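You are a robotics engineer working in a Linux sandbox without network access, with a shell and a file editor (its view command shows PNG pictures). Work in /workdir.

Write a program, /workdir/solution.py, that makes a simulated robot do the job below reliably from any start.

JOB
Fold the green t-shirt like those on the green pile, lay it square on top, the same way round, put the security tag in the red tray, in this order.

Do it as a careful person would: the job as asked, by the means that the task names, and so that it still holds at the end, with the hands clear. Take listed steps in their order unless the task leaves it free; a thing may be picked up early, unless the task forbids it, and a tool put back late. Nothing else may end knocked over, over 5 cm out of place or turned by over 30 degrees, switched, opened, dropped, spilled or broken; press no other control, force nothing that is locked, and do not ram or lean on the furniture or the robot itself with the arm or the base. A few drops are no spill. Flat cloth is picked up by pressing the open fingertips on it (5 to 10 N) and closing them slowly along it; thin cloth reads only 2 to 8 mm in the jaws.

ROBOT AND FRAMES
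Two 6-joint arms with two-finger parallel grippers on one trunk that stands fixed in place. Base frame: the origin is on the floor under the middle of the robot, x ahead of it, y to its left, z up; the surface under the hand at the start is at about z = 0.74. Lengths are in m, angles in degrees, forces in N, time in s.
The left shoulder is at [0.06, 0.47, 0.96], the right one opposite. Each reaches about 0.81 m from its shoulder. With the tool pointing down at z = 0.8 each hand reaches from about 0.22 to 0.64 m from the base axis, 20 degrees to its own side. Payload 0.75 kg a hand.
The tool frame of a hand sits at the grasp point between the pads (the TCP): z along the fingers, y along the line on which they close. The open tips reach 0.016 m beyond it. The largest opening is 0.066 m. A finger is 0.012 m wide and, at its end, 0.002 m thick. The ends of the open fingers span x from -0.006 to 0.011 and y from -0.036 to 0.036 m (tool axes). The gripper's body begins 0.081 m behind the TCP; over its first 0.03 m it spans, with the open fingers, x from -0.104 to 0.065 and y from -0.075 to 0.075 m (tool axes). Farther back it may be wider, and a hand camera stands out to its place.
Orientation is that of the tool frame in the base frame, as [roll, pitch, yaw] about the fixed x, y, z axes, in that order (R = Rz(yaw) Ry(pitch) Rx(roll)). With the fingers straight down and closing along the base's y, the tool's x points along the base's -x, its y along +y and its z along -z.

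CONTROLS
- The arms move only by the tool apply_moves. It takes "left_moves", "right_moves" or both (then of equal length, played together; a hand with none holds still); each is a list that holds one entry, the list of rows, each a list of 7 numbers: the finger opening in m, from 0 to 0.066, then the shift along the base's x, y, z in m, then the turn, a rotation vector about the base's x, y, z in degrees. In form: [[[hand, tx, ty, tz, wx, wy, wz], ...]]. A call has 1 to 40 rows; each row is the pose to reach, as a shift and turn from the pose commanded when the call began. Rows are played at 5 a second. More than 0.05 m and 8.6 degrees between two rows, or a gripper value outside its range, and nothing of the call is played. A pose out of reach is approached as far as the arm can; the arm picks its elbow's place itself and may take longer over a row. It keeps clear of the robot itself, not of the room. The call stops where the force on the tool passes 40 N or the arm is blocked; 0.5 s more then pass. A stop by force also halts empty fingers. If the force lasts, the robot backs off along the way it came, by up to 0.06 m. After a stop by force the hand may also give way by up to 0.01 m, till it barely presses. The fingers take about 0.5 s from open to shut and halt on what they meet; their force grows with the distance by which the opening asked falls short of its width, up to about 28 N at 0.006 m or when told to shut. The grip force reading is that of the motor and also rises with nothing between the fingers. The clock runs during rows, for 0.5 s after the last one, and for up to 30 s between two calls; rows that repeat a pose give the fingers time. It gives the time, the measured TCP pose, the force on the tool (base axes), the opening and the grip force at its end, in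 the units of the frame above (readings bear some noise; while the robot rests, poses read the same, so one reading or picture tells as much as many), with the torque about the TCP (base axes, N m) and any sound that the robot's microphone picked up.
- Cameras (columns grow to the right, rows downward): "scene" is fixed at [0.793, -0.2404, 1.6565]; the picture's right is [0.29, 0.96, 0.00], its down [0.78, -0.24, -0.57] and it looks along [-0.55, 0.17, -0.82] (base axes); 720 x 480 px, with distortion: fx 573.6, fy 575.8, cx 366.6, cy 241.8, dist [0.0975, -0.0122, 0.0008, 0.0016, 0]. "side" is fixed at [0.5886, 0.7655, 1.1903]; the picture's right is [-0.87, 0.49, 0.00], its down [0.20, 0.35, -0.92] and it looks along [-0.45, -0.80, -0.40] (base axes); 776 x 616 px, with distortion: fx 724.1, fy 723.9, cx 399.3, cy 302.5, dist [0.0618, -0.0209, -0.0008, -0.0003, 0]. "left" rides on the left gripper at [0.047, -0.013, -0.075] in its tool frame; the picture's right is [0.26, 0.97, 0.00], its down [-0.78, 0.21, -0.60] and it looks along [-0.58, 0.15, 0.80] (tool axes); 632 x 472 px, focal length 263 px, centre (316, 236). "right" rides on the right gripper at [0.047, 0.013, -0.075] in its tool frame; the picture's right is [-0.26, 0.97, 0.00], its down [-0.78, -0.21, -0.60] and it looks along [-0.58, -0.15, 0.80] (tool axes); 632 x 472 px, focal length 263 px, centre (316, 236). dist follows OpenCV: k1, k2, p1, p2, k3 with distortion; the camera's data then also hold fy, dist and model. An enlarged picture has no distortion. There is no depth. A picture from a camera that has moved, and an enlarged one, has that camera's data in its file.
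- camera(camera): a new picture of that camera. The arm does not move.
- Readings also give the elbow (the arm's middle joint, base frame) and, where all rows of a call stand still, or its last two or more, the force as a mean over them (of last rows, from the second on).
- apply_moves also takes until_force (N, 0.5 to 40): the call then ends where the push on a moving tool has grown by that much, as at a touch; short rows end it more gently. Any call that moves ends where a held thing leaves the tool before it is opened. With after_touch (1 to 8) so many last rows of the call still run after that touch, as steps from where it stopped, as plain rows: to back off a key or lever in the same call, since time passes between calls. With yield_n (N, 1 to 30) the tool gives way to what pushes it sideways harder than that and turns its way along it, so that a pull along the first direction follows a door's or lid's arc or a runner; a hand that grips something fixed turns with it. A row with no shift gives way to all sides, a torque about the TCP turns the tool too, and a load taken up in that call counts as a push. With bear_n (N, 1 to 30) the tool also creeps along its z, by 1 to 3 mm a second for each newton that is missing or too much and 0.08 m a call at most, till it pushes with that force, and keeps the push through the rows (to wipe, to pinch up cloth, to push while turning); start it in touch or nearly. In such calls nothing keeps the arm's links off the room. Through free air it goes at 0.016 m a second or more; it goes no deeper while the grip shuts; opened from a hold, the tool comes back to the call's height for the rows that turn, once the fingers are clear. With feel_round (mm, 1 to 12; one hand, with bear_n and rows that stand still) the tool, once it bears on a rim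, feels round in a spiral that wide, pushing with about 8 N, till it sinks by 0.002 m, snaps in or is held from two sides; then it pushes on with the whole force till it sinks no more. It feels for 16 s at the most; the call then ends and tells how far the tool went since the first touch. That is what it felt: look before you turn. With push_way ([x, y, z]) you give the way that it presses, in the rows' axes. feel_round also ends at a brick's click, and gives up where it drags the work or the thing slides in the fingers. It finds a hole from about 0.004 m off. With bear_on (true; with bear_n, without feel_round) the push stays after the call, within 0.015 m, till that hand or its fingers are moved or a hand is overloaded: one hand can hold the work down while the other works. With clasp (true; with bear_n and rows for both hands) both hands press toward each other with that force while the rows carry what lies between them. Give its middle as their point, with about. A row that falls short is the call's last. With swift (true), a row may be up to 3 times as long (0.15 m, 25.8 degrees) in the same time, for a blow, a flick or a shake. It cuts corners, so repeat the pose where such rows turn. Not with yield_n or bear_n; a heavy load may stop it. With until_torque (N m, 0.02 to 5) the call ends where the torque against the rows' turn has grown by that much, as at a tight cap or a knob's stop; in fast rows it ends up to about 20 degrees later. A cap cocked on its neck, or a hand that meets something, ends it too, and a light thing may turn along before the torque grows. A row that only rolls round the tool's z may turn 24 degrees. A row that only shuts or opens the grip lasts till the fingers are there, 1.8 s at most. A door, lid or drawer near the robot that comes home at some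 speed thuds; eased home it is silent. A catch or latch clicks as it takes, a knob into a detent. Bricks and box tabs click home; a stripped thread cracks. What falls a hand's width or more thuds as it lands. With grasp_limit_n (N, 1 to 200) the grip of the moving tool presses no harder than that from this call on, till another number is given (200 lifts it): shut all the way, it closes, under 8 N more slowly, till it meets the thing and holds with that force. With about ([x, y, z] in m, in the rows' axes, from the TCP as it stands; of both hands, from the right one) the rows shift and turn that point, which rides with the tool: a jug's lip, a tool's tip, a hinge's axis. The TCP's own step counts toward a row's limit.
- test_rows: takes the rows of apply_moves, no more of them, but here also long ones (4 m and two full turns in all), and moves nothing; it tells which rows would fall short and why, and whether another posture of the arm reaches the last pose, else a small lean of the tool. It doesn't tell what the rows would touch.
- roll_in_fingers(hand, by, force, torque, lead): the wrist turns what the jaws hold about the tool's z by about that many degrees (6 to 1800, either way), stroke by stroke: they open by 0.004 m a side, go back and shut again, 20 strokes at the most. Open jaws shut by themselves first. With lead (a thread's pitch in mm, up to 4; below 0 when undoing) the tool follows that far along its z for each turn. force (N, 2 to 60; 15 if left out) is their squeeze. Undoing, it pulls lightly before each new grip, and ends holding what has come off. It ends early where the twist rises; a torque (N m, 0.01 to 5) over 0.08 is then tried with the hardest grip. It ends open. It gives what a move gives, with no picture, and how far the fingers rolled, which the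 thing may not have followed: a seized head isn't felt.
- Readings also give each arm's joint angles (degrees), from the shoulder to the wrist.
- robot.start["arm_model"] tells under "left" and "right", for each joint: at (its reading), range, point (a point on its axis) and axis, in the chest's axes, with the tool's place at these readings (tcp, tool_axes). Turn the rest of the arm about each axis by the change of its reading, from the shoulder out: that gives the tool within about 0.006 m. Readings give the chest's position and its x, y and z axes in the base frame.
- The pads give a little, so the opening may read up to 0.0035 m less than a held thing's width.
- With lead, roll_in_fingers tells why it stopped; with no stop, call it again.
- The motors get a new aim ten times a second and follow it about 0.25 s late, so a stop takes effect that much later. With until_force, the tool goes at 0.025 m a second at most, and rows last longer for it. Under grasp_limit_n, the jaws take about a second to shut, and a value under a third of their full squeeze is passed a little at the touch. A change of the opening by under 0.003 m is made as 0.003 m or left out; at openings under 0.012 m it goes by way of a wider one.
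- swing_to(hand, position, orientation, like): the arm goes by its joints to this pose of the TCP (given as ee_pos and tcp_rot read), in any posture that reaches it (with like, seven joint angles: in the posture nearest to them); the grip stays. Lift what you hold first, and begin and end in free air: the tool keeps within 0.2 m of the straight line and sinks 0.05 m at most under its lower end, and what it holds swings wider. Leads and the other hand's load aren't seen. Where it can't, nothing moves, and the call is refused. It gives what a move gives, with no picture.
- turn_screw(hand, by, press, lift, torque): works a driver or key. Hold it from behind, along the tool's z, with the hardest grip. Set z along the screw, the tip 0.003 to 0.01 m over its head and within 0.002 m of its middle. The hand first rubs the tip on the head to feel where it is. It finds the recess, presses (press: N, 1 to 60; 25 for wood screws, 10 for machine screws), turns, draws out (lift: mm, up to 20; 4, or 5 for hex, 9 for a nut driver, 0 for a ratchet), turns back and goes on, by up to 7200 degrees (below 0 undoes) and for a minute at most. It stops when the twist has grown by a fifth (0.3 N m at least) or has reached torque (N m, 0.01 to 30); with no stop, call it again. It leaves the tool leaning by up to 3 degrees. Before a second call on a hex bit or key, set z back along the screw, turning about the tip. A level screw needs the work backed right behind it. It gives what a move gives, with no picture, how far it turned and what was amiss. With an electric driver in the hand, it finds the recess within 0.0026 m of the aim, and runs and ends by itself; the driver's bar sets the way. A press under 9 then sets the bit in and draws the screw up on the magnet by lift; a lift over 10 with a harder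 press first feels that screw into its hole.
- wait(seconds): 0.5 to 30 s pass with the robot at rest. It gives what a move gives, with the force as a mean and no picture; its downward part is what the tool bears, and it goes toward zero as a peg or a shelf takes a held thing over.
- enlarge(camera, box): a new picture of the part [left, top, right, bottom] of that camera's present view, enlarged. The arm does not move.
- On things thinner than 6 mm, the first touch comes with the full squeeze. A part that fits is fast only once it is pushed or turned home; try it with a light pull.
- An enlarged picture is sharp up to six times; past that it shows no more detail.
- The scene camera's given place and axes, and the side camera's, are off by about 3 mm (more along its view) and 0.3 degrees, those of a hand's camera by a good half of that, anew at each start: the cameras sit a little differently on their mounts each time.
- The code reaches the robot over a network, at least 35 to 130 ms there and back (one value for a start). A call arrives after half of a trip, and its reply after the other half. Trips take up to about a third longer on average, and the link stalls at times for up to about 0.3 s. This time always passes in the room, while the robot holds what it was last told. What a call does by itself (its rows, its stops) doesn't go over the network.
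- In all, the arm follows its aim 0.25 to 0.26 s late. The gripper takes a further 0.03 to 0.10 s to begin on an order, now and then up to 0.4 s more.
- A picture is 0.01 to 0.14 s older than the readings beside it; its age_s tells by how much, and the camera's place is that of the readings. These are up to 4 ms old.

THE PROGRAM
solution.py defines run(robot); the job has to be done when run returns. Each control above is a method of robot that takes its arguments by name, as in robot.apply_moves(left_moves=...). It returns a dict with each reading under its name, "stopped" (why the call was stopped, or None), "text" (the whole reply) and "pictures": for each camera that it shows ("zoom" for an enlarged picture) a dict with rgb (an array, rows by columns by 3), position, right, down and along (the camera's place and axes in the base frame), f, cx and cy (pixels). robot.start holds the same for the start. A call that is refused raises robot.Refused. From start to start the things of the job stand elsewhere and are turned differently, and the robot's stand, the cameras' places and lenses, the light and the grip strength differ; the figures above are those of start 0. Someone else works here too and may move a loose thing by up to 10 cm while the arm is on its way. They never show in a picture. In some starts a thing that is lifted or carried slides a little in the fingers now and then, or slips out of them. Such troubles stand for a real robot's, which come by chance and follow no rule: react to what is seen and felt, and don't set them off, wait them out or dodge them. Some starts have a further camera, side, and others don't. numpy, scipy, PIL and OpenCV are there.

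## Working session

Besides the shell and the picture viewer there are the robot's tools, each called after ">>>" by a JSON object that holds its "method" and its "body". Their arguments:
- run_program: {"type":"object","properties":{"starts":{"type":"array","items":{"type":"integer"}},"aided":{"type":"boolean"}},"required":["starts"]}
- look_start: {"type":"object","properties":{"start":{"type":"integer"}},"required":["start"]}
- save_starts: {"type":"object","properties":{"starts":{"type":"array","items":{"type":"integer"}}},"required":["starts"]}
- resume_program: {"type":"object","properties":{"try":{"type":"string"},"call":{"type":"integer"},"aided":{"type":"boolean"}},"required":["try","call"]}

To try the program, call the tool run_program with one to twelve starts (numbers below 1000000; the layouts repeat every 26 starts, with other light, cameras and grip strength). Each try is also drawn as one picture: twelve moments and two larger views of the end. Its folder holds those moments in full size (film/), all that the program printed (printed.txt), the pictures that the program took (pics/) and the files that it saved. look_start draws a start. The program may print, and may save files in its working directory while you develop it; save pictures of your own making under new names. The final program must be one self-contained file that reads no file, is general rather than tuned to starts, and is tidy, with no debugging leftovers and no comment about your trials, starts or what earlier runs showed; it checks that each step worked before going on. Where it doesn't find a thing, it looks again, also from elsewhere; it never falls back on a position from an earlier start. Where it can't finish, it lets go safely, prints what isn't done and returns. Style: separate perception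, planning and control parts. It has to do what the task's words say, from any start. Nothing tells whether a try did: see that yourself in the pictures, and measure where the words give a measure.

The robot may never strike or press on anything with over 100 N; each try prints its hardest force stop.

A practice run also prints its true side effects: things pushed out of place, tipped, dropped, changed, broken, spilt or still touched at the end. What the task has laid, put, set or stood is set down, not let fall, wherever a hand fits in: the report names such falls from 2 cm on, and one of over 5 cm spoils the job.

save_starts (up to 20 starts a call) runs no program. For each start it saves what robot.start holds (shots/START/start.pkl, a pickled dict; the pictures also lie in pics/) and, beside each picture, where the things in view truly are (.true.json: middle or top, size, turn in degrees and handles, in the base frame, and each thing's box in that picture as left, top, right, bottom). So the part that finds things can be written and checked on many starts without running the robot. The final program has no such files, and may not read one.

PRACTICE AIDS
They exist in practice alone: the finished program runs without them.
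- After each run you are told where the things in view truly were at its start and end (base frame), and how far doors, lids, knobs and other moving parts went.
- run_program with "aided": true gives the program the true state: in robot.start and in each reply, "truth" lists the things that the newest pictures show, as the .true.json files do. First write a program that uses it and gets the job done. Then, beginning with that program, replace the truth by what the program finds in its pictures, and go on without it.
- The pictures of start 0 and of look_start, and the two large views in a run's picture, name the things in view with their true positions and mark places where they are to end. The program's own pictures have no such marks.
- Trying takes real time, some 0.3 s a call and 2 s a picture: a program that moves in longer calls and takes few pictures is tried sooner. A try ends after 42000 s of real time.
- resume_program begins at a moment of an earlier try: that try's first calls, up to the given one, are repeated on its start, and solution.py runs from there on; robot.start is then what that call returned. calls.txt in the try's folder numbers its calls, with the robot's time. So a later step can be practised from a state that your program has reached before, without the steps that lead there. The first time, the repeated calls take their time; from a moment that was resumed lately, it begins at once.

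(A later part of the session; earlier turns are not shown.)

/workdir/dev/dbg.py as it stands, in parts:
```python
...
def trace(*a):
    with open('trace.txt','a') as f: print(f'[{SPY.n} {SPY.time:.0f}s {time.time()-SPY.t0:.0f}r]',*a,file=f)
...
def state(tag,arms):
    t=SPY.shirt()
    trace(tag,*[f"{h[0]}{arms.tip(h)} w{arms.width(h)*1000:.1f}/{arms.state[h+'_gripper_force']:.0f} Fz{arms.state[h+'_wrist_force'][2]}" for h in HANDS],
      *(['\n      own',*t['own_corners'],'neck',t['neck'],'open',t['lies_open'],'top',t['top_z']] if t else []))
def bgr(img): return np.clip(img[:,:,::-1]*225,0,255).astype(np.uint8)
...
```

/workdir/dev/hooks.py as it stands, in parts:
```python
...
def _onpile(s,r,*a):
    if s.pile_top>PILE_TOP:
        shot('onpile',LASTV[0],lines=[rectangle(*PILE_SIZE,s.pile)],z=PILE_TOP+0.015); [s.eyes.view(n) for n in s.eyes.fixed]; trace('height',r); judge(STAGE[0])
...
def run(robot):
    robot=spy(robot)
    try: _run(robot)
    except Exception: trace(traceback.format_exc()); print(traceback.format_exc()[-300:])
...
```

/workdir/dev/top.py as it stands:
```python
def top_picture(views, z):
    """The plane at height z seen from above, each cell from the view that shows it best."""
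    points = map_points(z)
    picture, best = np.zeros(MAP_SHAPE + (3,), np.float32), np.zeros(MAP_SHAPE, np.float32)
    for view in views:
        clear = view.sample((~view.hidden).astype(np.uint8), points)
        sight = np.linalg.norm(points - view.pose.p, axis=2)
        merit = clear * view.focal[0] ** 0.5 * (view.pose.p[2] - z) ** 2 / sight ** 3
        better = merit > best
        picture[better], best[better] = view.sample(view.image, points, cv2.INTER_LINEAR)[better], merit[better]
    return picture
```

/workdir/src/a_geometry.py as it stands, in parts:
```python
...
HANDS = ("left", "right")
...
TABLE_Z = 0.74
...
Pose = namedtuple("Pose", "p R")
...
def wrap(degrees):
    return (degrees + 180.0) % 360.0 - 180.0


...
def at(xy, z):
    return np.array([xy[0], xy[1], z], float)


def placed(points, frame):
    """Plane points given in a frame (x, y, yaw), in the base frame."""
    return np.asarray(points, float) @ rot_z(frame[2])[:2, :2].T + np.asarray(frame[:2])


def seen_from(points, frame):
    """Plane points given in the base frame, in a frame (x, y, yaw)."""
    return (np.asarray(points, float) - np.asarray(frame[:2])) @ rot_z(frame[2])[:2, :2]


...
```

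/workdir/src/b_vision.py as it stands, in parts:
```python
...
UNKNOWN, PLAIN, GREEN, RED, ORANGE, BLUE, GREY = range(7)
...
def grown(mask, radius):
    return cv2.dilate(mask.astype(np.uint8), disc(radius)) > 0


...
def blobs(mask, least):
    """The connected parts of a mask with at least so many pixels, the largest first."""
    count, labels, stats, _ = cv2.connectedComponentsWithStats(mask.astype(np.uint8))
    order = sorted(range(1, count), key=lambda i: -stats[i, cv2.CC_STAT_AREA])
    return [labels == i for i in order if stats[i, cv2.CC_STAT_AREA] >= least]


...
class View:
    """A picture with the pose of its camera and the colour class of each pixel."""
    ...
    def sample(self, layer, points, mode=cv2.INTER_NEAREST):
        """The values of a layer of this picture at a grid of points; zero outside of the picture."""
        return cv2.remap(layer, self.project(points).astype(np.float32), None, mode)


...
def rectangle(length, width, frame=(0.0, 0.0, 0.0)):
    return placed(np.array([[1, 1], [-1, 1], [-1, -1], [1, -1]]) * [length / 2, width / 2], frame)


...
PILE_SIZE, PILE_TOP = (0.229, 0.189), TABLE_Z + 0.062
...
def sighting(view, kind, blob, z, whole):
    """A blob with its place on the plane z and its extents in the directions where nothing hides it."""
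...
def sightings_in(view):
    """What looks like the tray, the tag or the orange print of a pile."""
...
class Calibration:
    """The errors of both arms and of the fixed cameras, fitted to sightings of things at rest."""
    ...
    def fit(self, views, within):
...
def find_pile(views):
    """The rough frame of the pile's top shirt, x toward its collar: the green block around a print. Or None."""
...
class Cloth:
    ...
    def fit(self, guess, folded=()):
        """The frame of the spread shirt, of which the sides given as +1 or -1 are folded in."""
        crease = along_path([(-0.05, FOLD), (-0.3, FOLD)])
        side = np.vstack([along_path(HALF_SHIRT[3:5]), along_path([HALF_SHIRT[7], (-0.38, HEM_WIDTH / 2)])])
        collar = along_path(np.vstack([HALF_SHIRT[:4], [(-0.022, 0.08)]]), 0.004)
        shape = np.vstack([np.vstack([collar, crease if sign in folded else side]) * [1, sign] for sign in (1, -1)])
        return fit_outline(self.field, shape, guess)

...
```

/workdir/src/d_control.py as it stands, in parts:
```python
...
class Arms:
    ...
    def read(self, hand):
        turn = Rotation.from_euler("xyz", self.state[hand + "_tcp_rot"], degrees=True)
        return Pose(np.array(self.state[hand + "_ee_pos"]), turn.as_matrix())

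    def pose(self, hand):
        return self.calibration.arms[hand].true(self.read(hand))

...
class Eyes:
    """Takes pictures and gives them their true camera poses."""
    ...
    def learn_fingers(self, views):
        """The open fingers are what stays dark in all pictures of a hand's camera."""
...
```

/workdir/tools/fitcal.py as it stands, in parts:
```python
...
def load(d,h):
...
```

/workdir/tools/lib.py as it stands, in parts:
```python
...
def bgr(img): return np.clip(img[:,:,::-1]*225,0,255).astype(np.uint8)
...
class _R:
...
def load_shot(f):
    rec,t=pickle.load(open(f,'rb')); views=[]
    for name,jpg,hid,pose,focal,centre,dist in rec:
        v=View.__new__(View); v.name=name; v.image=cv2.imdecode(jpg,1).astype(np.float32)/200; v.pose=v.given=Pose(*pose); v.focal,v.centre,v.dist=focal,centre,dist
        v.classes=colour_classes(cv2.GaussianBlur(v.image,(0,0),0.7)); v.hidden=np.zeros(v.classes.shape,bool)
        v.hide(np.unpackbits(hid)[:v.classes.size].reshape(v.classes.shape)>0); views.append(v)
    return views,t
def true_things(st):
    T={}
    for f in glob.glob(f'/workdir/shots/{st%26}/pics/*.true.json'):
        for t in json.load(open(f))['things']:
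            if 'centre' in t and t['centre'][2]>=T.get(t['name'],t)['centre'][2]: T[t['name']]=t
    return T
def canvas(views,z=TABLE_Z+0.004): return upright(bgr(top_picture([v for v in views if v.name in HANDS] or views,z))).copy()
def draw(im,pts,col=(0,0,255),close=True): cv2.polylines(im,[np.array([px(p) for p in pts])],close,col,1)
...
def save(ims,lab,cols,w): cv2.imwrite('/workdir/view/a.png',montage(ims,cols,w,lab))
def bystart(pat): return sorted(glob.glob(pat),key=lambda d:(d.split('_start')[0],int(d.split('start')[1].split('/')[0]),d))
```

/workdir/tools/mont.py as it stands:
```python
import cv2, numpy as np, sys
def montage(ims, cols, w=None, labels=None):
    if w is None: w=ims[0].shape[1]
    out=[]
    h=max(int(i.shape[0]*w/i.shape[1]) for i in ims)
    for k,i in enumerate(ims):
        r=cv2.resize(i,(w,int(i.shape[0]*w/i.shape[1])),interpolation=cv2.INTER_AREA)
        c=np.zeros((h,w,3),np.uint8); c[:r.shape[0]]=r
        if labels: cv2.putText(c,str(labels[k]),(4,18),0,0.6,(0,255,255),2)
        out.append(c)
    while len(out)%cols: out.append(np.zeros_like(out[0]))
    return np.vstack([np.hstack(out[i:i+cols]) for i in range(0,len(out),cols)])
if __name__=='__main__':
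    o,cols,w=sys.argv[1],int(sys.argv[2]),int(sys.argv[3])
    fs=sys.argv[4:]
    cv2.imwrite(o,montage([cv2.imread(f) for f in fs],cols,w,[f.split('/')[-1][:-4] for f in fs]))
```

```bash
cd /workdir && cut -c1-260 tools/mock.py | head -70; echo ----; cut -c1-200 tools/build.py tools/res.py tools/ed.py; echo; ls runs | tr '\n' ' ' | tail -c 600; ls runs/020_start29 runs/020_start29/pics | head -40 | tr '\n' ' '
```

```text
"""Plays solution.py on an ideal robot with canned pictures: catches Python errors and row limits."""
import pickle,sys,os,json,glob,numpy as np
from scipy.spatial.transform import Rotation as Ro
st=int(sys.argv[1]) if len(sys.argv)>1 else 0
G={}; exec(compile(open('/workdir/solution.py').read(),'solution.py','exec'),G)
rec,T=pickle.load(open(glob.glob(f'/workdir/runs/006_start{st}/survey.pkl')[0],'rb'))
class M:
    class Refused(Exception): pass
    def __init__(s):
        s.start=pickle.load(open(f'/workdir/shots/{st}/start.pkl','rb')); s.s={k:v for k,v in s.start.items() if k!='pictures'}; s.rec=list(rec); s.t=0
        s.truth=json.load(open(f'/workdir/shots/{st}/pics/000_scene.true.json'))['things']; s.start['truth']=s.truth; s.last={}
    def camera(s,camera):
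        for i,r in enumerate(s.rec):
            if r[0]==camera: s.last[camera]=s.rec.pop(i)[1]; break
        else:
            if camera in ('left','right'): return {'pictures':{camera:s.render(camera)},'truth':s.truth}
        return {'pictures':{camera:s.last.get(camera,s.start['pictures'].get(camera))},'truth':s.truth}
    def render(s,h): return s.start['pictures'][h]
    stage=None; held=False; n=0; moved=False; rel=0; rstage=None
    def apply_moves(s,**k):
        n=set()
        if s.rstage!=G['STAGE'][0]: s.rstage=G['STAGE'][0]; s.rel=0
        if 'bear_n' in k: s.rel+=1; s.moved=True
        for h in ('left','right'):
            if h+'_moves' in k:
                rows=np.array(k[h+'_moves'][0]); n.add(len(rows)); assert 1<=len(rows)<=40
                P=np.vstack([np.zeros(3),rows[:,1:4]]); R=Ro.from_rotvec(np.vstack([np.zeros(3),rows[:,4:]]),degrees=True)
                assert np.linalg.norm(np.diff(P,axis=0),axis=1).max()<=0.05 and np.degrees((R[1:]*R[:-1].inv()).magnitude()).max()<=8.6 and 0<=rows[:,0].min() and rows[:,0].max()<=0.066
                p0=np.array(s.s[h+'_ee_pos']); R0=Ro.from_euler('xyz',s.s[h+'_tcp_rot'],degrees=True)
                bad=[(i,round(G['leeway'](h,G['Pose'](p0+P[i],(R[i]*R0).as_matrix())))) for i in range(1,len(P))]; bad=[b for b in bad if b[1]<-1]
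                if bad: print('reach',G['STAGE'][0],h,(p0+P[-1]).round(2),bad[:6])
                s.s[h+'_ee_pos']=list(p0+P[-1]); s.s[h+'_tcp_rot']=list((R[-1]*R0).as_euler('xyz',degrees=True)); s.s[h+'_width']=max(rows[-1,0],0.044 if G['STAGE'][0]=='tag' else 0.004); s.s[h+'_gripper_force']=28*(rows[-1,0]==0)
        assert len(n)==1; s.t+=0.2*n.pop()+0.6
        return dict(s.s,stopped=None,time_s=s.t,text='')
    def wait(s,seconds): s.t+=seconds; return dict(s.s,stopped=None,time_s=s.t,text='')
Job=G['Job']; placed=G['placed']; bh=G['both_halves']; H=G['HALF_SHIRT']; _ci=Job.cloth_in; CNT={}
def cloth_in(J,views):
    st_=G['STAGE'][0]; P=J.table.spread; n=CNT[st_]=CNT.get(st_,0)+1
    if st_=='start': return _ci(J,views)
    fo=np.array([(-0.014,0),(0,0.045),(-0.03,0.088),(-0.43,0.088),(-0.43,0)]); pk=bh(np.maximum(fo,[-0.225,-1]))+[0.114,0]
    if st_=='fetch': poly=np.array([(0.07,0.1),(0.03,0.1),(-0.05,0.1),(-0.1,-0.05),(0.05,-0.1),(0.05,0.06)])+[0.45,-0.05]
    elif st_ in('stretch','line') and len(views)==1: poly=np.array([(0.48,0.27),(0.56,0.06),(0.42,-0.12),(0.4,0.06)])+[0,P[1]]
    elif st_=='stretch': poly=bh(np.array([(0.62,0.24),(0.54,0.2),(0.54,0.157),(0.33,0.157)]))+[0,P[1]]
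    elif st_=='flat': poly=placed(bh(H),P)
    elif st_=='side': poly=placed([np.vstack([np.vstack([fo[:3],[(-0.25,0.088),(-0.43,0.15)],fo[4:]]),H[::-1]*[1,-1]]),np.vstack([fo,H[::-1]*[1,-1]]),bh(fo)][min(n-1,2)],P+[max(0,J.table.near+0.02-P[0]+0.43)*(n>2),0,0])
    elif st_=='half': poly=placed(pk,P-[0.114,0,0])
    else: poly=placed(pk,J.table.turning*[1,1,0] if st_=='turn' and n==1 else (J.table.turning if st_=='turn' and n==2 else J.table.lifting)+[0,0,180])
    return G['Cloth'](G['region'](poly),False)
Job.cloth_in=cloth_in; Job.find=lambda J,k,near,v=():near; Job.approach=lambda J,k,s,h,f:(f(s),s)[1]; Job.look_at_pile=lambda J:J.pile_top; G['Cloth'].still_in=lambda *a:True
if 'MOCK' in os.environ: exec(os.environ['MOCK'])
os.makedirs('/tmp/mock',exist_ok=True); os.chdir('/tmp/mock'); os.system('rm -f /tmp/mock/*'); m=M(); G['run'](m); print('ok',m.t)
----
import sys,glob
s=''.join(open(f).read() for f in sorted(glob.glob('/workdir/src/*.py')))
for f in sys.argv[1:]: s+='\n\n'+open(f).read()
open('/workdir/solution.py','w').write(s); compile(s,'solution.py','exec')
"""res.py state.st [state.st ...] -> dev/state.py (embedded job states for resume_program)"""
import sys,base64,zlib,pickle
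S={f:pickle.load(open(f,'rb')) for f in sys.argv[1:]}
open('/workdir/dev/state.py','w').write('import base64,zlib\nSTATES=pickle.loads(zlib.decompress(base64.b64decode(%r)))\n'%base64.b64encode(zlib.compress(pickle.dumps(S))))
def sub(f,a,b,n=1):
    s=open(f).read(); assert s.count(a)>=1,(f,a[:60]); open(f,'w').write(s.replace(a,b) if n==0 else s.replace(a,b,n))
def cut(f,a,b,new):
    s=open(f).read(); i=s.index(a); j=s.index(b,i) if b else len(s); open(f,'w').write(s[:i]+new+s[j:])
A,V,P,C,J=[f'/workdir/src/{n}.py' for n in ('a_geometry','b_vision','c_plan','d_control','e_job')]

011_start16 011_start18 011_start2 011_start21 011_start22 011_start23 011_start25 011_start7 011_start8 012_start0 013_start0 013_start12 013_start14 013_start16 013_start18 013_start2 013_start21 013_start22 013_start23 013_start25 013_start7 013_start8 014_start12 015_start8 016_start8 017_start8 018_start12 019_start0 019_start21 019_start23 019_start31 019_start34 019_start35 019_start37 019_start38 019_start39 019_start42 019_start47 019_start52 020_start26 020_start27 020_start29 020_start33 020_start34 020_start38 020_start41 020_start42 020_start43 020_start46 020_start48 020_start49 runs/020_start29: calls.txt film film.png pics printed.txt solution.py trace.txt  runs/020_start29/pics: 000_left.json 000_left.png 000_right.json 000_right.png 000_scene.json 000_scene.png 000_side.json 000_side.png 002_left.json 002_left.png 003_right.json 003_right.png 005_left.json 005_left.png 006_right.json 006_right.png 009_left.json 009_left.png 010_right.json 010_right.png 012_left.json 012_left.png 013_right.json 013_right.png 014_scene.json 014_scene.png 015_side.json 015_side.png 017_left.json 017_left.png 
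```

```bash
cd /workdir && cat runs/020_start29/trace.txt | tail -20; cat runs/020_start29/printed.txt | tail -5; cut -c1-250 tools/lib.py | head -60; cat runs/020_start29/pics/002_left.json | head -c 900; ls runs/020_start29/pics/*.png | wc -l; head -5 runs/020_start29/calls.txt | cut -c1-200
```

```text
[29 22s 81r] Traceback (most recent call last):
  File "solution.py", line 1810, in run
    try: _run(robot)
         ~~~~^^^^^^^
  File "solution.py", line 1687, in run
    job.do()
    ~~~~~~^^
  File "solution.py", line 1665, in do
    self.survey()
    ~~~~~~~~~~~^^
  File "solution.py", line 1761, in g
    r=f(self,*a,**k)
  File "solution.py", line 1761, in g
    r=f(self,*a,**k)
  File "solution.py", line 1342, in survey
    self.pile = self.pile_home = find_top_shirt(views, find_pile(views))[0]
                                 ~~~~~~~~~~~~~~~~~~~~~~~~~~~~~~~~~~~~~~~^^^
TypeError: 'NoneType' object is not subscriptable

  File "solution.py", line 1342, in survey
    self.pile = self.pile_home = find_top_shirt(views, find_pile(views))[0]
                                 ~~~~~~~~~~~~~~~~~~~~~~~~~~~~~~~~~~~~~~~^^^
TypeError: 'NoneType' object is not subscriptable

import glob,sys,pickle,json
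sys.path.insert(0,'/workdir/tools')
from mont import montage
for _f in sorted(glob.glob('/workdir/src/*.py')): exec(compile(open(_f).read(),_f,'exec'))
exec(open('/workdir/dev/top.py').read())
np.set_printoptions(precision=3,suppress=True,linewidth=200)
def bgr(img): return np.clip(img[:,:,::-1]*225,0,255).astype(np.uint8)
def upright(m): return np.ascontiguousarray(m[::-1,::-1])   # robot at the bottom, its left on the left
def px(p): c=cells_of(p); return (int(round(MAP_SHAPE[1]-1-c[1])),int(round(MAP_SHAPE[0]-1-c[0])))
class _R:
    def __init__(s,start): s.start=start
def load_survey(d):
    rec,T=pickle.load(open(d+'/survey.pkl','rb')); st=int(d.split('start')[-1]); s0=pickle.load(open(f'/workdir/shots/{st%26}/start.pkl','rb'))
    cal=Calibration(); eyes=Eyes(_R(s0),None,cal)
    views=[View(n,p,Pose(*r) if r else None) for n,p,r in rec]
    eyes.learn_fingers(views); return views,cal,eyes,T
def load_shot(f):
    rec,t=pickle.load(open(f,'rb')); views=[]
    for name,jpg,hid,pose,focal,centre,dist in rec:
        v=View.__new__(View); v.name=name; v.image=cv2.imdecode(jpg,1).astype(np.float32)/200; v.pose=v.given=Pose(*pose); v.focal,v.centre,v.dist=focal,centre,dist
        v.classes=colour_classes(cv2.GaussianBlur(v.image,(0,0),0.7)); v.hidden=np.zeros(v.classes.shape,bool)
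        v.hide(np.unpackbits(hid)[:v.classes.size].reshape(v.classes.shape)>0); views.append(v)
    return views,t
def true_things(st):
    T={}
    for f in glob.glob(f'/workdir/shots/{st%26}/pics/*.true.json'):
        for t in json.load(open(f))['things']:
            if 'centre' in t and t['centre'][2]>=T.get(t['name'],t)['centre'][2]: T[t['name']]=t
    return T
def canvas(views,z=TABLE_Z+0.004): return upright(bgr(top_picture([v for v in views if v.name in HANDS] or views,z))).copy()
def draw(im,pts,col=(0,0,255),close=True): cv2.polylines(im,[np.array([px(p) for p in pts])],close,col,1)
def dot(im,p,col=(0,0,255)): cv2.circle(im,px(p[:2]),3,col,-1)
def crop(im,x0,x1,y0,y1):
    r=lambda x:max(0,469-int((x-0.08)/0.002)); c=lambda y:max(0,859-int((y+0.9)/0.002)); return im[r(x1):r(x0),c(y1):c(y0)]
def save(ims,lab,cols,w): cv2.imwrite('/workdir/view/a.png',montage(ims,cols,w,lab))
def bystart(pat): return sorted(glob.glob(pat),key=lambda d:(d.split('_start')[0],int(d.split('start')[1].split('/')[0]),d))
{"position": [0.2881, 0.161, 1.2344], "right": [-0.2397, 0.9368, -0.2549], "down": [0.7023, 0.3485, 0.6208], "along": [0.6703, -0.0302, -0.7414], "f": 262.8, "cx": 316.0, "cy": 236.0, "age_s": 0.022}24
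1 1.8 s apply_moves
2 1.9 s camera
3 2.0 s camera
4 4.1 s apply_moves
5 4.2 s camera
```

```bash
cd /workdir && cat >> tools/lib.py <<'E'
def load_pics(d,first=2,last=29):
    """Views of a try from its pics folder; the tool's pose is derived from the camera's."""
    s0=pickle.load(open('/workdir/shots/0/start.pkl','rb')); views=[]; mount={}
    for h in HANDS:
        R=Rotation.from_euler('xyz',s0[h+'_tcp_rot'],degrees=True).as_matrix(); v=View(h,s0['pictures'][h]); mount[h]=(R.T@(v.given.p-s0[h+'_ee_pos']),R.T@v.given.R)
    for f in sorted(glob.glob(d+'/pics/*.png')):
        n,name=f.split('/')[-1][:-4].split('_',1)
        if not first<=int(n)<=last: continue
        pic=json.load(open(f[:-3]+'json')); pic['rgb']=cv2.imread(f)[:,:,::-1]; v=View(name,pic); v.n=int(n)
        if name in HANDS:
            R=Rotation.from_matrix(v.given.R@mount[name][1].T).as_matrix(); v.read=Pose(v.given.p-R@mount[name][0],R)
        views.append(v)
    return views
E
cat > /tmp/a.py <<'E'
exec(open('/workdir/tools/lib.py').read())
views=load_pics('/workdir/runs/020_start29',2,40); print([(v.n,v.name) for v in views])
cal=Calibration(); eyes=Eyes(_R(dict(pictures={})),None,cal); eyes.learn_fingers(views); cal.fit(views,0.09); print(cal.error,cal.things)
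hv=[v for v in views if v.name in HANDS]; p=find_pile(hv); print(p)
for v in views: print(v.n,v.name,[(s.kind,s.spot) for s in sightings_in(v) if 'print' in s.kind])
im=canvas(views,PILE_TOP); 
if p is not None: draw(im,rectangle(*PILE_SIZE,p))
r=[v for v in views if v.name=='right']
save([im]+[bgr(r[i].image) for i in (2,3,4)],['map','a','b','c'],2,700)
E
python3 /tmp/a.py
```

```text
[(2, 'left'), (3, 'right'), (5, 'left'), (6, 'right'), (9, 'left'), (10, 'right'), (12, 'left'), (13, 'right'), (14, 'scene'), (15, 'side'), (17, 'left'), (18, 'right'), (21, 'left'), (22, 'right'), (24, 'left'), (25, 'right'), (28, 'left'), (29, 'right'), (31, 'left'), (32, 'right')]
0.4168996658303752 {'tray': array([  0.357,   0.107, -20.843]), 'tag': array([ 0.329, -0.407, 20.525])}
[ 0.508 -0.588 14.   ]
2 left []
3 right []
5 left []
6 right []
9 left []
10 right []
12 left []
13 right []
14 scene []
15 side []
17 left []
18 right []
21 left []
22 right []
24 left []
25 right []
28 left []
29 right []
31 left []
32 right []
```

View /workdir/view/a.png

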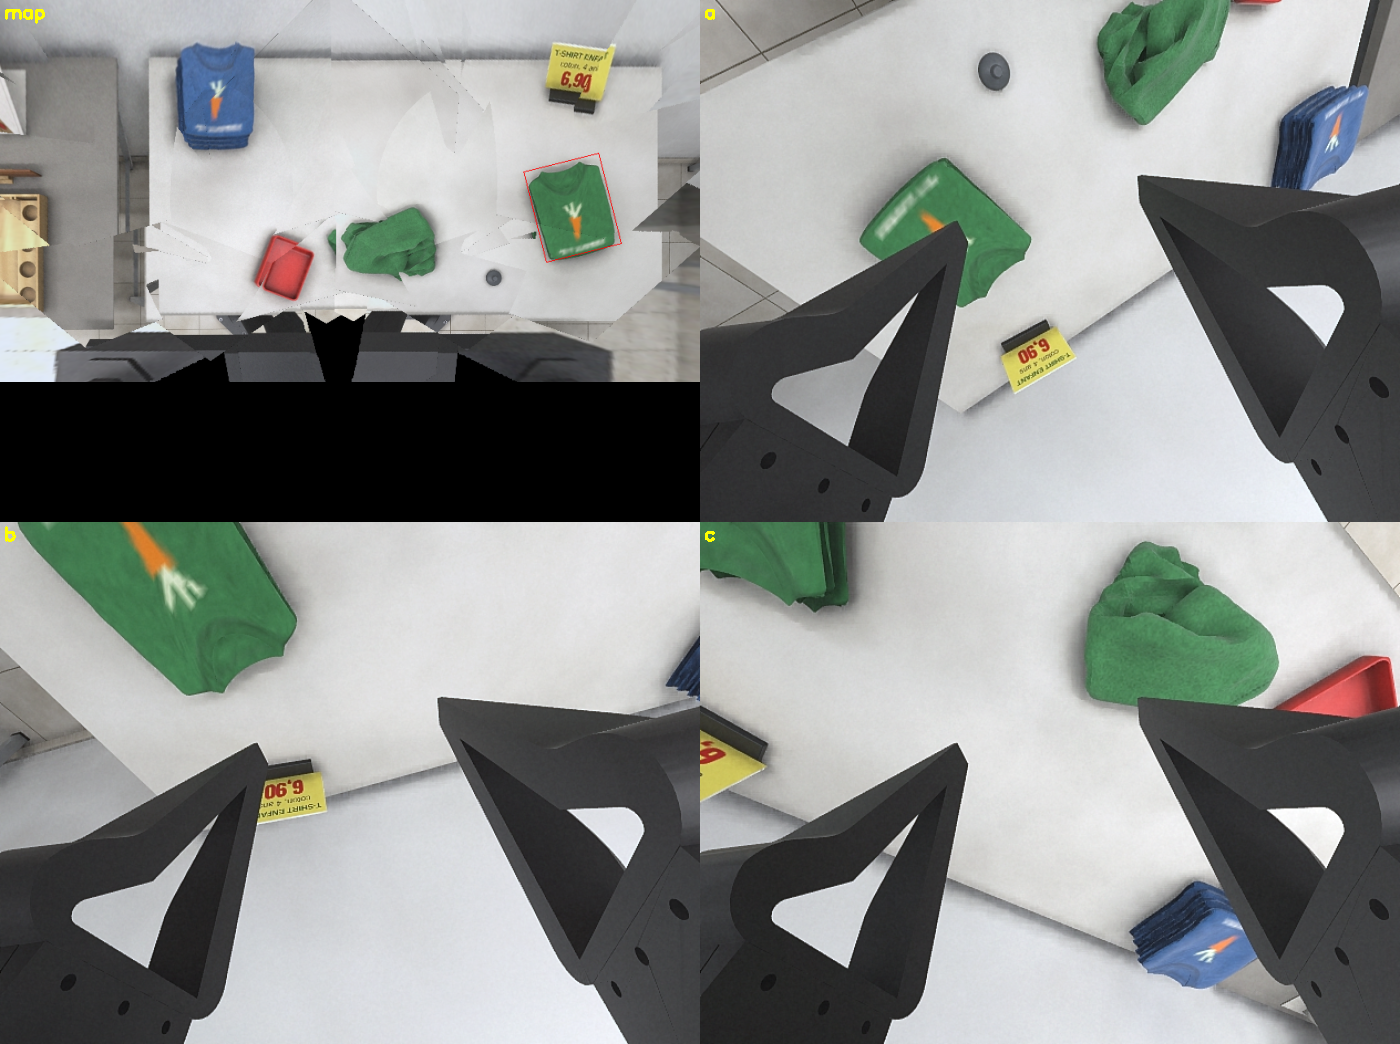

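```bash
cd /workdir && cat > /tmp/a.py <<'E'
exec(open('/workdir/tools/lib.py').read())
views=load_pics('/workdir/runs/020_start29',2,40)
cal=Calibration(); eyes=Eyes(_R(dict(pictures={})),None,cal); eyes.learn_fingers(views)
for v in views:
    out=[]
    for blob in blobs(v.classes==ORANGE,12)[:3]:
        around=v.classes[grown(blob,8)&~grown(blob,4)]
        seen,area=sighting(v,'green print',blob,TABLE_Z+0.07,True)
        out.append((int(blob.sum()),round((around==GREEN).mean(),2),round((around==BLUE).mean(),2),round(area,5),np.round(np.median(v.image[blob],0),2).tolist(),int((v.classes[grown(blob,3)]==RED).sum())))
    print(v.n,v.name,out)
E
python3 /tmp/a.py
```

```text
2 left [(40, np.float64(0.0), np.float64(0.65), 0.00031, [1.0199999809265137, 0.6200000047683716, 0.3799999952316284], 21)]
3 right [(205, np.float64(0.0), np.float64(0.0), 0.0, [0.6800000071525574, 0.28999999165534973, 0.12999999523162842], 21), (178, np.float64(0.82), np.float64(0.0), 0.0, [0.9800000190734863, 0.6200000047683716, 0.30000001192092896], 0)]
5 left []
6 right [(426, np.float64(0.0), np.float64(0.0), 0.0, [0.6399999856948853, 0.5, 0.33000001311302185], 0), (377, np.float64(0.0), np.float64(0.0), 0.00203, [0.7400000095367432, 0.3700000047683716, 0.1899999976158142], 150), (217, np.float64(0.0), np.float64(0.0), 0.00124, [0.7400000095367432, 0.36000001430511475, 0.1899999976158142], 42)]
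9 left [(195, np.float64(0.0), np.float64(0.0), 0.00217, [0.7699999809265137, 0.47999998927116394, 0.23999999463558197], 0), (21, np.float64(0.0), np.float64(0.61), 0.00011, [1.0399999618530273, 0.6299999952316284, 0.4000000059604645], 18), (20, np.float64(0.0), np.float64(0.0), 0.0, [0.5899999737739563, 0.46000000834465027, 0.3100000023841858], 0)]
10 right [(272, np.float64(0.0), np.float64(0.0), 0.00266, [0.6899999976158142, 0.30000001192092896, 0.12999999523162842], 25), (100, np.float64(0.63), np.float64(0.0), 0.0, [0.9300000071525574, 0.6000000238418579, 0.27000001072883606], 0)]
12 left []
13 right [(823, np.float64(0.88), np.float64(0.0), 0.0, [0.9399999976158142, 0.5699999928474426, 0.23000000417232513], 0), (277, np.float64(0.0), np.float64(0.0), 0.0, [0.6100000143051147, 0.25, 0.10999999940395355], 46)]
14 scene []
15 side [(561, np.float64(0.0), np.float64(0.0), 0.0119, [0.6200000047683716, 0.47999998927116394, 0.3199999928474426], 0), (53, np.float64(0.0), np.float64(0.0), 0.0, [0.8100000023841858, 0.5600000023841858, 0.3199999928474426], 6), (17, np.float64(0.0), np.float64(0.0), 0.0, [0.5899999737739563, 0.4000000059604645, 0.2199999988079071], 50)]
17 left [(78, np.float64(0.0), np.float64(0.0), 0.0, [0.75, 0.47999998927116394, 0.23999999463558197], 0)]
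18 right [(245, np.float64(0.0), np.float64(0.0), 0.0, [0.6600000262260437, 0.30000001192092896, 0.14000000059604645], 81), (19, np.float64(0.0), np.float64(0.58), 8e-05, [1.1299999952316284, 0.699999988079071, 0.4399999976158142], 26)]
21 left [(106, np.float64(0.0), np.float64(0.48), 0.00035, [1.0399999618530273, 0.6299999952316284, 0.3700000047683716], 47)]
22 right [(65, np.float64(0.0), np.float64(0.0), 0.0, [0.6800000071525574, 0.3199999928474426, 0.1599999964237213], 12), (27, np.float64(0.0), np.float64(0.53), 9e-05, [1.0700000524520874, 0.699999988079071, 0.46000000834465027], 11)]
24 left [(233, np.float64(0.0), np.float64(0.0), 0.00141, [0.7799999713897705, 0.4399999976158142, 0.23000000417232513], 3), (129, np.float64(0.0), np.float64(0.0), 0.00082, [0.7599999904632568, 0.46000000834465027, 0.23000000417232513], 0), (63, np.float64(0.0), np.float64(0.41), 0.0, [0.9900000095367432, 0.5899999737739563, 0.3400000035762787], 27)]
25 right [(45, np.float64(0.0), np.float64(0.7), 0.0002, [1.0700000524520874, 0.6499999761581421, 0.4000000059604645], 28)]
28 left [(581, np.float64(0.0), np.float64(0.12), 0.0, [0.9700000286102295, 0.5699999928474426, 0.3100000023841858], 171), (114, np.float64(0.0), np.float64(0.0), 0.00203, [0.75, 0.49000000953674316, 0.23999999463558197], 0)]
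29 right [(264, np.float64(0.0), np.float64(0.0), 0.00791, [0.6200000047683716, 0.49000000953674316, 0.3199999928474426], 0), (19, np.float64(0.0), np.float64(0.0), 0.00046, [0.7699999809265137, 0.6000000238418579, 0.2199999988079071], 0)]
31 left [(327, np.float64(0.0), np.float64(0.27), 0.00041, [1.0, 0.6100000143051147, 0.3499999940395355], 122), (58, np.float64(0.0), np.float64(0.0), 0.00154, [0.7099999785423279, 0.5, 0.23000000417232513], 0)]
32 right [(128, np.float64(0.0), np.float64(0.0), 0.00752, [0.6000000238418579, 0.4699999988079071, 0.3100000023841858], 0)]
```

```bash
cd /workdir && cat > /tmp/a.py <<'E'
exec(open('/workdir/tools/lib.py').read())
for st in range(26):
    T=true_things(st); p=T['folded green t-shirt']; 
    print(st,'pile',np.round(p['centre'][:2],2),round(wrap(p['yaw']+90)),'tag',np.round(T['security tag']['centre'][:2],2),'tray',np.round(T['red tray']['centre'][:2],2),[(k[:9],np.round(v['centre'][:2],2).tolist()) for k,v in T.items() if k not in('folded green t-shirt','security tag','red tray','green t-shirt') and v['centre'][2]>0.7 and v['centre'][0]<1 and v['centre'][1]<0.55][:3])
E
python3 /tmp/a.py; python3 tools/seq.py 020_start27,020_start33,020_start42 300 turn,onpile >/dev/null; cut -c1-200 tools/seq.py
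```

```text
0 pile [ 0.52 -0.4 ] 12 tag [ 0.31 -0.45] tray [0.34 0.31] []
"""seq.py run[,run] [w] [tags] : one row of top views per start"""
import sys; exec(open('/workdir/tools/lib.py').read())
import fnmatch
w=int(sys.argv[2]) if len(sys.argv)>2 else 170; tags=sys.argv[3].split(',') if len(sys.argv)>3 else ['*']
rows=[]
for d in sum([bystart(f'/workdir/runs/{r}'+('' if 'start' in r else '_*')) for r in sys.argv[1].split(',')],[]):
    tr=open(d+'/trace.txt').read(); y0=float(tr.split('place [')[1].split()[1]); pl=[float(x) for x in tr.split('pile [')[1].split(']')[0].split()]; row=[]
    for f in sorted(glob.glob(d+'/m*.png')):
        tag=f.split('/')[-1][5:-4]
        if tag=='start' or not any(fnmatch.fnmatch(tag,t) for t in tags): continue
        im=cv2.imread(f); im=crop(im,pl[0]-.2,pl[0]+.2,pl[1]-.2,pl[1]+.2) if 'pile' in tag else crop(im,0.2,0.78,y0-0.29,y0+0.29)
        im=cv2.resize(im,(w,w),interpolation=cv2.INTER_AREA); cv2.putText(im,d.split('start')[-1]+' '+f.split('/')[-1][1:-4],(2,12),0,0.4,(0,0,200),1); row.append(im)
    if row: rows.append(row)
n=min(max(map(len,rows)),1900//w); out=[]
for r in rows:
    for k in range(0,len(r),n): out.append(np.hstack(r[k:k+n]+[np.zeros((w,w,3),np.uint8)]*(n-len(r[k:k+n]))))
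cv2.imwrite('/workdir/view/a.png',np.vstack(out))Traceback (most recent call last):
  File "/tmp/a.py", line 3, in <module>
    T=true_things(st); p=T['folded green t-shirt'];
                         ~^^^^^^^^^^^^^^^^^^^^^^^^
KeyError: 'folded green t-shirt'
```

View /workdir/view/a.png

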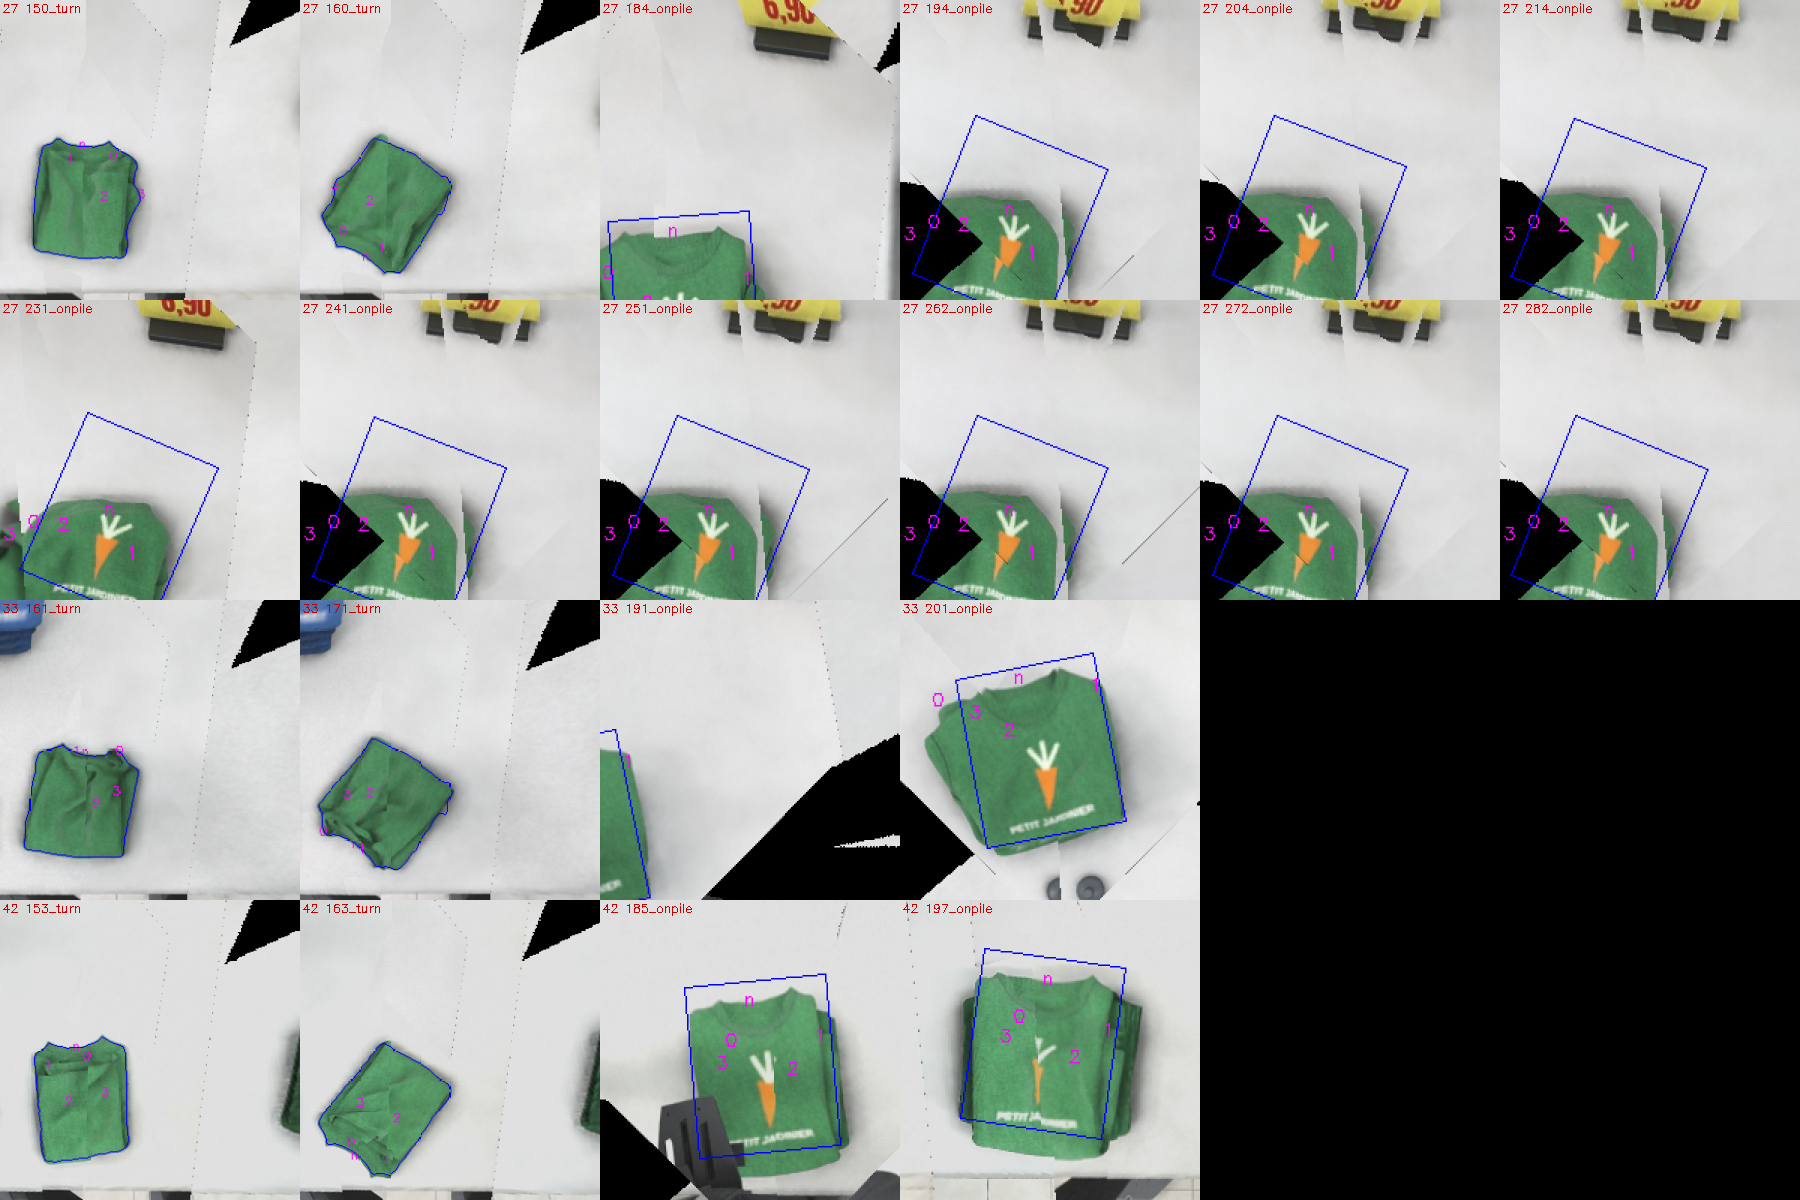

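```bash
cd /workdir && cat > tools/onpile.py <<'E'
"""onpile.py run[,run] [which: first|last|all] [w]: the laid shirt in the true pile frame"""
import sys,re; exec(open('/workdir/tools/lib.py').read())
which=sys.argv[2] if len(sys.argv)>2 else 'first'; w=int(sys.argv[3]) if len(sys.argv)>3 else 300; ims=[];lab=[]
for d in sum([bystart(f'/workdir/runs/{r}'+('' if 'start' in r else '_*')) for r in sys.argv[1].split(',')],[]):
    J=[(int(m[0]),[float(x) for x in m[2].split()],m[1]) for m in re.findall(r'\[(\d+) [^\]]*\] JUDGE (\w+) pile \[([^\]]*)\]',open(d+'/trace.txt').read())]
    fs=sorted(glob.glob(d+'/m*_onpile.pkl')); fs={'first':fs[:1],'last':fs[-1:],'ends':fs[:1]+fs[1:][-1:],'all':fs}[which]
    for f in fs:
        n=int(f.split('/')[-1][1:4]); views,t=load_shot(f); fr=np.array(min(J,key=lambda j:abs(j[0]-n))[1])
        g=(np.indices((w,w)).transpose(1,2,0)-w/2)*-0.34/w; P=np.dstack([placed(g,fr),np.full((w,w),PILE_TOP+0.02)])
        def merit(v):
            c=v.sample((~v.hidden).astype(np.uint8),P); return c.mean()**3*((v.pose.p[2]-PILE_TOP)/np.linalg.norm(v.pose.p-at(fr,PILE_TOP)))**3
        v=max(views,key=merit); im=bgr(v.sample(v.image,P,cv2.INTER_LINEAR)).copy(); q=lambda p:tuple(int(round(x)) for x in (w/2-np.array(p)[::-1]*w/0.34))
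        cv2.polylines(im,[np.array([q(p) for p in rectangle(*PILE_SIZE)])],True,(0,0,255),1)
        if t:
            for i,c in enumerate(t['own_corners']+[t['neck']]): cv2.putText(im,'0123n'[i],np.array(q(seen_from(c[:2],fr)))+[-4,4],0,0.45,(255,0,255),1)
        ims.append(im); lab.append(d.split('start')[-1]+' '+str(n))
save(ims,lab,min(len(ims),1800//w),w)
E
python3 tools/onpile.py 020 first 250; cat > /tmp/a.py <<'E'
exec(open('/workdir/tools/lib.py').read())
for st in range(26):
    tr=None
    for d in sorted(glob.glob('/workdir/runs/0[01][0-9]_start*')+glob.glob('/workdir/runs/020_start*'))[::-1]:
        if int(d.split('start')[-1])%26==st and int(d.split('/')[-1][:3])>=9:
            try: L=[l for l in open(d+'/trace.txt') if ' cal ' in l]
            except Exception: continue
            if L: tr=L[0]; break
    T=true_things(st); p=T.get('folded green t-shirt')
    print(st,(np.round(p['centre'][:2],2).tolist(),round(wrap(p['yaw']+90))) if p else tr and tr.split('pile')[1].split('tray')[0],'tag',np.round(T['security tag']['centre'][:2],2),'tray',np.round(T['red tray']['centre'][:2],2), tr.split('edges')[1][:12] if tr else '')
print([(k,np.round(v['centre'],2)) for k,v in true_things(0).items()])
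E
python3 /tmp/a.py; grep -h -E "JUDGE drape|offset| dock" runs/020_start{27,33,42,48,26,34,46}/trace.txt | cut -c1-190
```

```text
0 ([0.52, -0.4], 12) tag [ 0.31 -0.45] tray [0.34 0.31]  0.23 0.586 
1  [  0.602  -0.305 -26.   ]  tag [ 0.37 -0.26] tray [0.41 0.34]  0.23 0.702 
2 ([0.57, -0.53], -16) tag [ 0.32 -0.43] tray [0.49 0.14]  0.276 0.398
3 ([0.5, -0.59], 14) tag [ 0.32 -0.41] tray [0.35 0.11]  0.234000012
4 ([0.49, -0.5], 14) tag [ 0.27 -0.6 ] tray [0.48 0.2 ] 
5  [  0.565  -0.521 -12.   ]  tag [ 0.3  -0.31] tray [0.42 0.19]  0.236 0.496
[39 51s 112r] dock [  0.375  -0.12  -10.   ]
[160 275s 1385r] dock [ 0.375 -0.2   10.   ]
[186 323s 1698r] JUDGE drape pile [ 0.377 -0.196 13.   ] corners [[-99, 90], [-115, -84], [87, -117], [104, 77]] neck [111, -33] own [[76, 64], [27, -115], [26, 23], [51, 94]] top 0.841 open
[186 323s 1698r] offset [ 0.019 -0.026] -7.0
[40 52s 116r] dock [ 0.375 -0.21  14.   ]
[171 276s 1319r] dock [ 0.375 -0.21  14.   ]
[193 326s 1654r] JUDGE drape pile [ 0.382 -0.212 18.   ] corners [[-79, 98], [-111, -88], [84, -123], [120, 95]] neck [108, -17] own [[116, 88], [64, -119], [45, 12], [84, 47]] top 0.832 ope
[193 326s 1654r] offset [ 0.012 -0.01 ] -5.0
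[40 54s 111r] dock [  0.375  -0.12  -10.   ]
[163 280s 1328r] dock [ 0.375 -0.2   10.   ]
[187 328s 1633r] JUDGE drape pile [ 0.385 -0.205  8.   ] corners [[-120, 88], [-117, -80], [105, -72], [106, 92]] neck [108, 9] own [[57, 41], [47, -78], [9, -36], [29, 57]] top 0.835 open 0
[187 328s 1633r] offset [0.016 0.004] -2.0
[40 51s 111r] dock [ 0.375 -0.14  -5.   ]
[142 236s 1262r] dock [ 0.375 -0.21  10.   ]
[176 298s 1646r] JUDGE drape pile [ 0.381 -0.207 11.   ] corners [[-117, 81], [-113, -83], [93, -87], [80, 98]] neck [96, -1] own [[66, 70], [70, -59], [10, 26], [33, 17]] top 0.839 open 0.2
[176 298s 1646r] offset [ 0.005 -0.002] -1.0
[39 54s 112r] dock [ 0.375 -0.21  13.   ]
[166 288s 1478r] dock [ 0.375 -0.21  13.   ]
[188 335s 1747r] JUDGE drape pile [ 0.383 -0.209 13.   ] corners [[-103, 98], [-108, -96], [99, -87], [104, 90]] neck [109, 9] own [[77, 53], [75, -65], [41, -6], [36, 47]] top 0.833 open 0.
[188 335s 1747r] offset [0.016 0.01 ] 0.0
[29 23s 99r] dock [ 0.381 -0.12  -9.   ]
[162 275s 1381r] dock [ 0.401 -0.18  10.   ]
[188 322s 1691r] JUDGE drape pile [ 0.398 -0.176 13.   ] corners [[-104, 91], [-125, -80], [94, -102], [113, 84]] neck [113, -4] own [[73, 77], [45, -59], [64, -14], [57, 23]] top 0.835 open
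[188 322s 1691r] offset [0.02  0.002] -6.0
[40 52s 114r] dock [ 0.381 -0.12  -9.   ]
[186 323s 1642r] dock [ 0.401 -0.18  10.   ]
[212 370s 1899r] JUDGE drape pile [ 0.399 -0.18  11.   ] corners [[-98, 93], [-123, -89], [104, -105], [111, 111]] neck [108, -54] own [[58, 106], [38, -77], [10, -44], [92, 32]] top 0.837 o
[212 370s 1899r] offset [ 0.019 -0.029] -14.0Traceback (most recent call last):
  File "/tmp/a.py", line 10, in <module>
    print(st,(np.round(p['centre'][:2],2).tolist(),round(wrap(p['yaw']+90))) if p else tr and tr.split('pile')[1].split('tray')[0],'tag',np.round(T['security tag']['centre'][:2],2),'tray',np.round(T['red tray']['centre'][:2],2), tr.split('edges')[1][:12] if tr else '')
                                                                                                                                                                                                     ~^^^^^^^^^^^^
KeyError: 'red tray'
```

View /workdir/view/a.png

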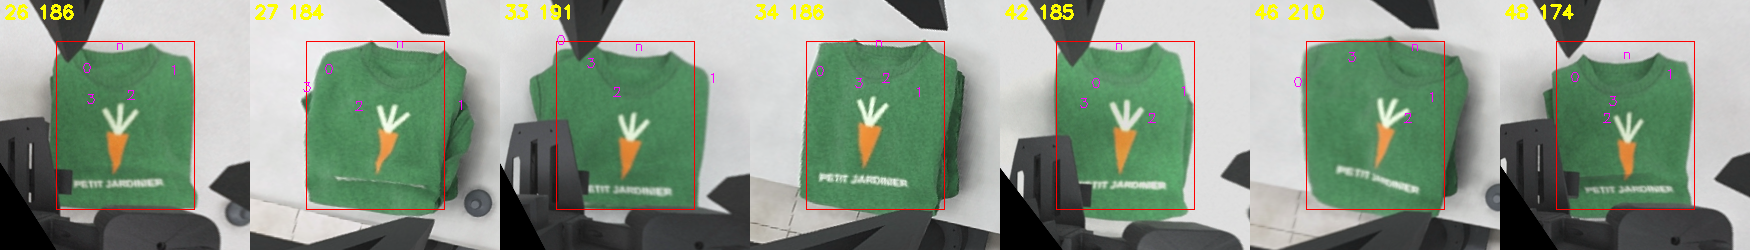

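```bash
cd /workdir && python3 tools/seq.py 020_start27,020_start33,020_start46,020_start34 237 stretch,flat,side,half; grep -h -E " fit |collar|strip" runs/020_start{27,33,46}/trace.txt | cut -c1-150
```

```text
[91 154s 785r] fit [ 0.698 -0.018 -4.164] share 0.957
[91 154s 785r] collar 0.007
[103 179s 910r] fit [ 0.7   -0.036 -9.4  ] share 0.759
[115 196s 977r] fit [ 0.705 -0.025 -3.453] share 0.623
[127 219s 1069r] fit [ 0.703 -0.024 -2.7  ] share 0.616
[127 219s 1069r] strip [ 0.703 -0.025 -3.016] [0.186 0.194 0.187 0.181 0.187 0.187 0.185 0.185 0.183]
[90 146s 708r] fit [ 0.696  0.013 -1.24 ] share 0.979
[90 146s 708r] collar 0.015
[102 165s 787r] fit [ 0.701 -0.005 -4.803] share 0.821
[114 182s 851r] fit [ 0.703 -0.01  -4.662] share 0.671
[126 200s 898r] fit [ 0.702 -0.009 -4.498] share 0.651
[138 216s 961r] fit [  0.68   -0.029 -13.732] share 0.612
[138 216s 961r] strip [  0.68   -0.028 -13.461] [0.196 0.192 0.19  0.186 0.189 0.187 0.184 0.177 0.168]
[94 161s 821r] fit [ 0.711  0.007 -1.109] share 0.987
[94 161s 821r] collar 0.001
[107 189s 977r] fit [0.725 0.018 0.645] share 0.994
[107 189s 977r] collar 0.013
[119 208s 1057r] fit [ 0.726  0.013 -0.655] share 0.809
[131 227s 1148r] fit [ 0.725  0.013 -0.427] share 0.595
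[143 249s 1246r] fit [ 0.724  0.008 -1.129] share 0.581
[143 249s 1246r] strip [ 0.724  0.016 -0.027] [0.167 0.171 0.169 0.169 0.175 0.181 0.181 0.181 0.179]
```

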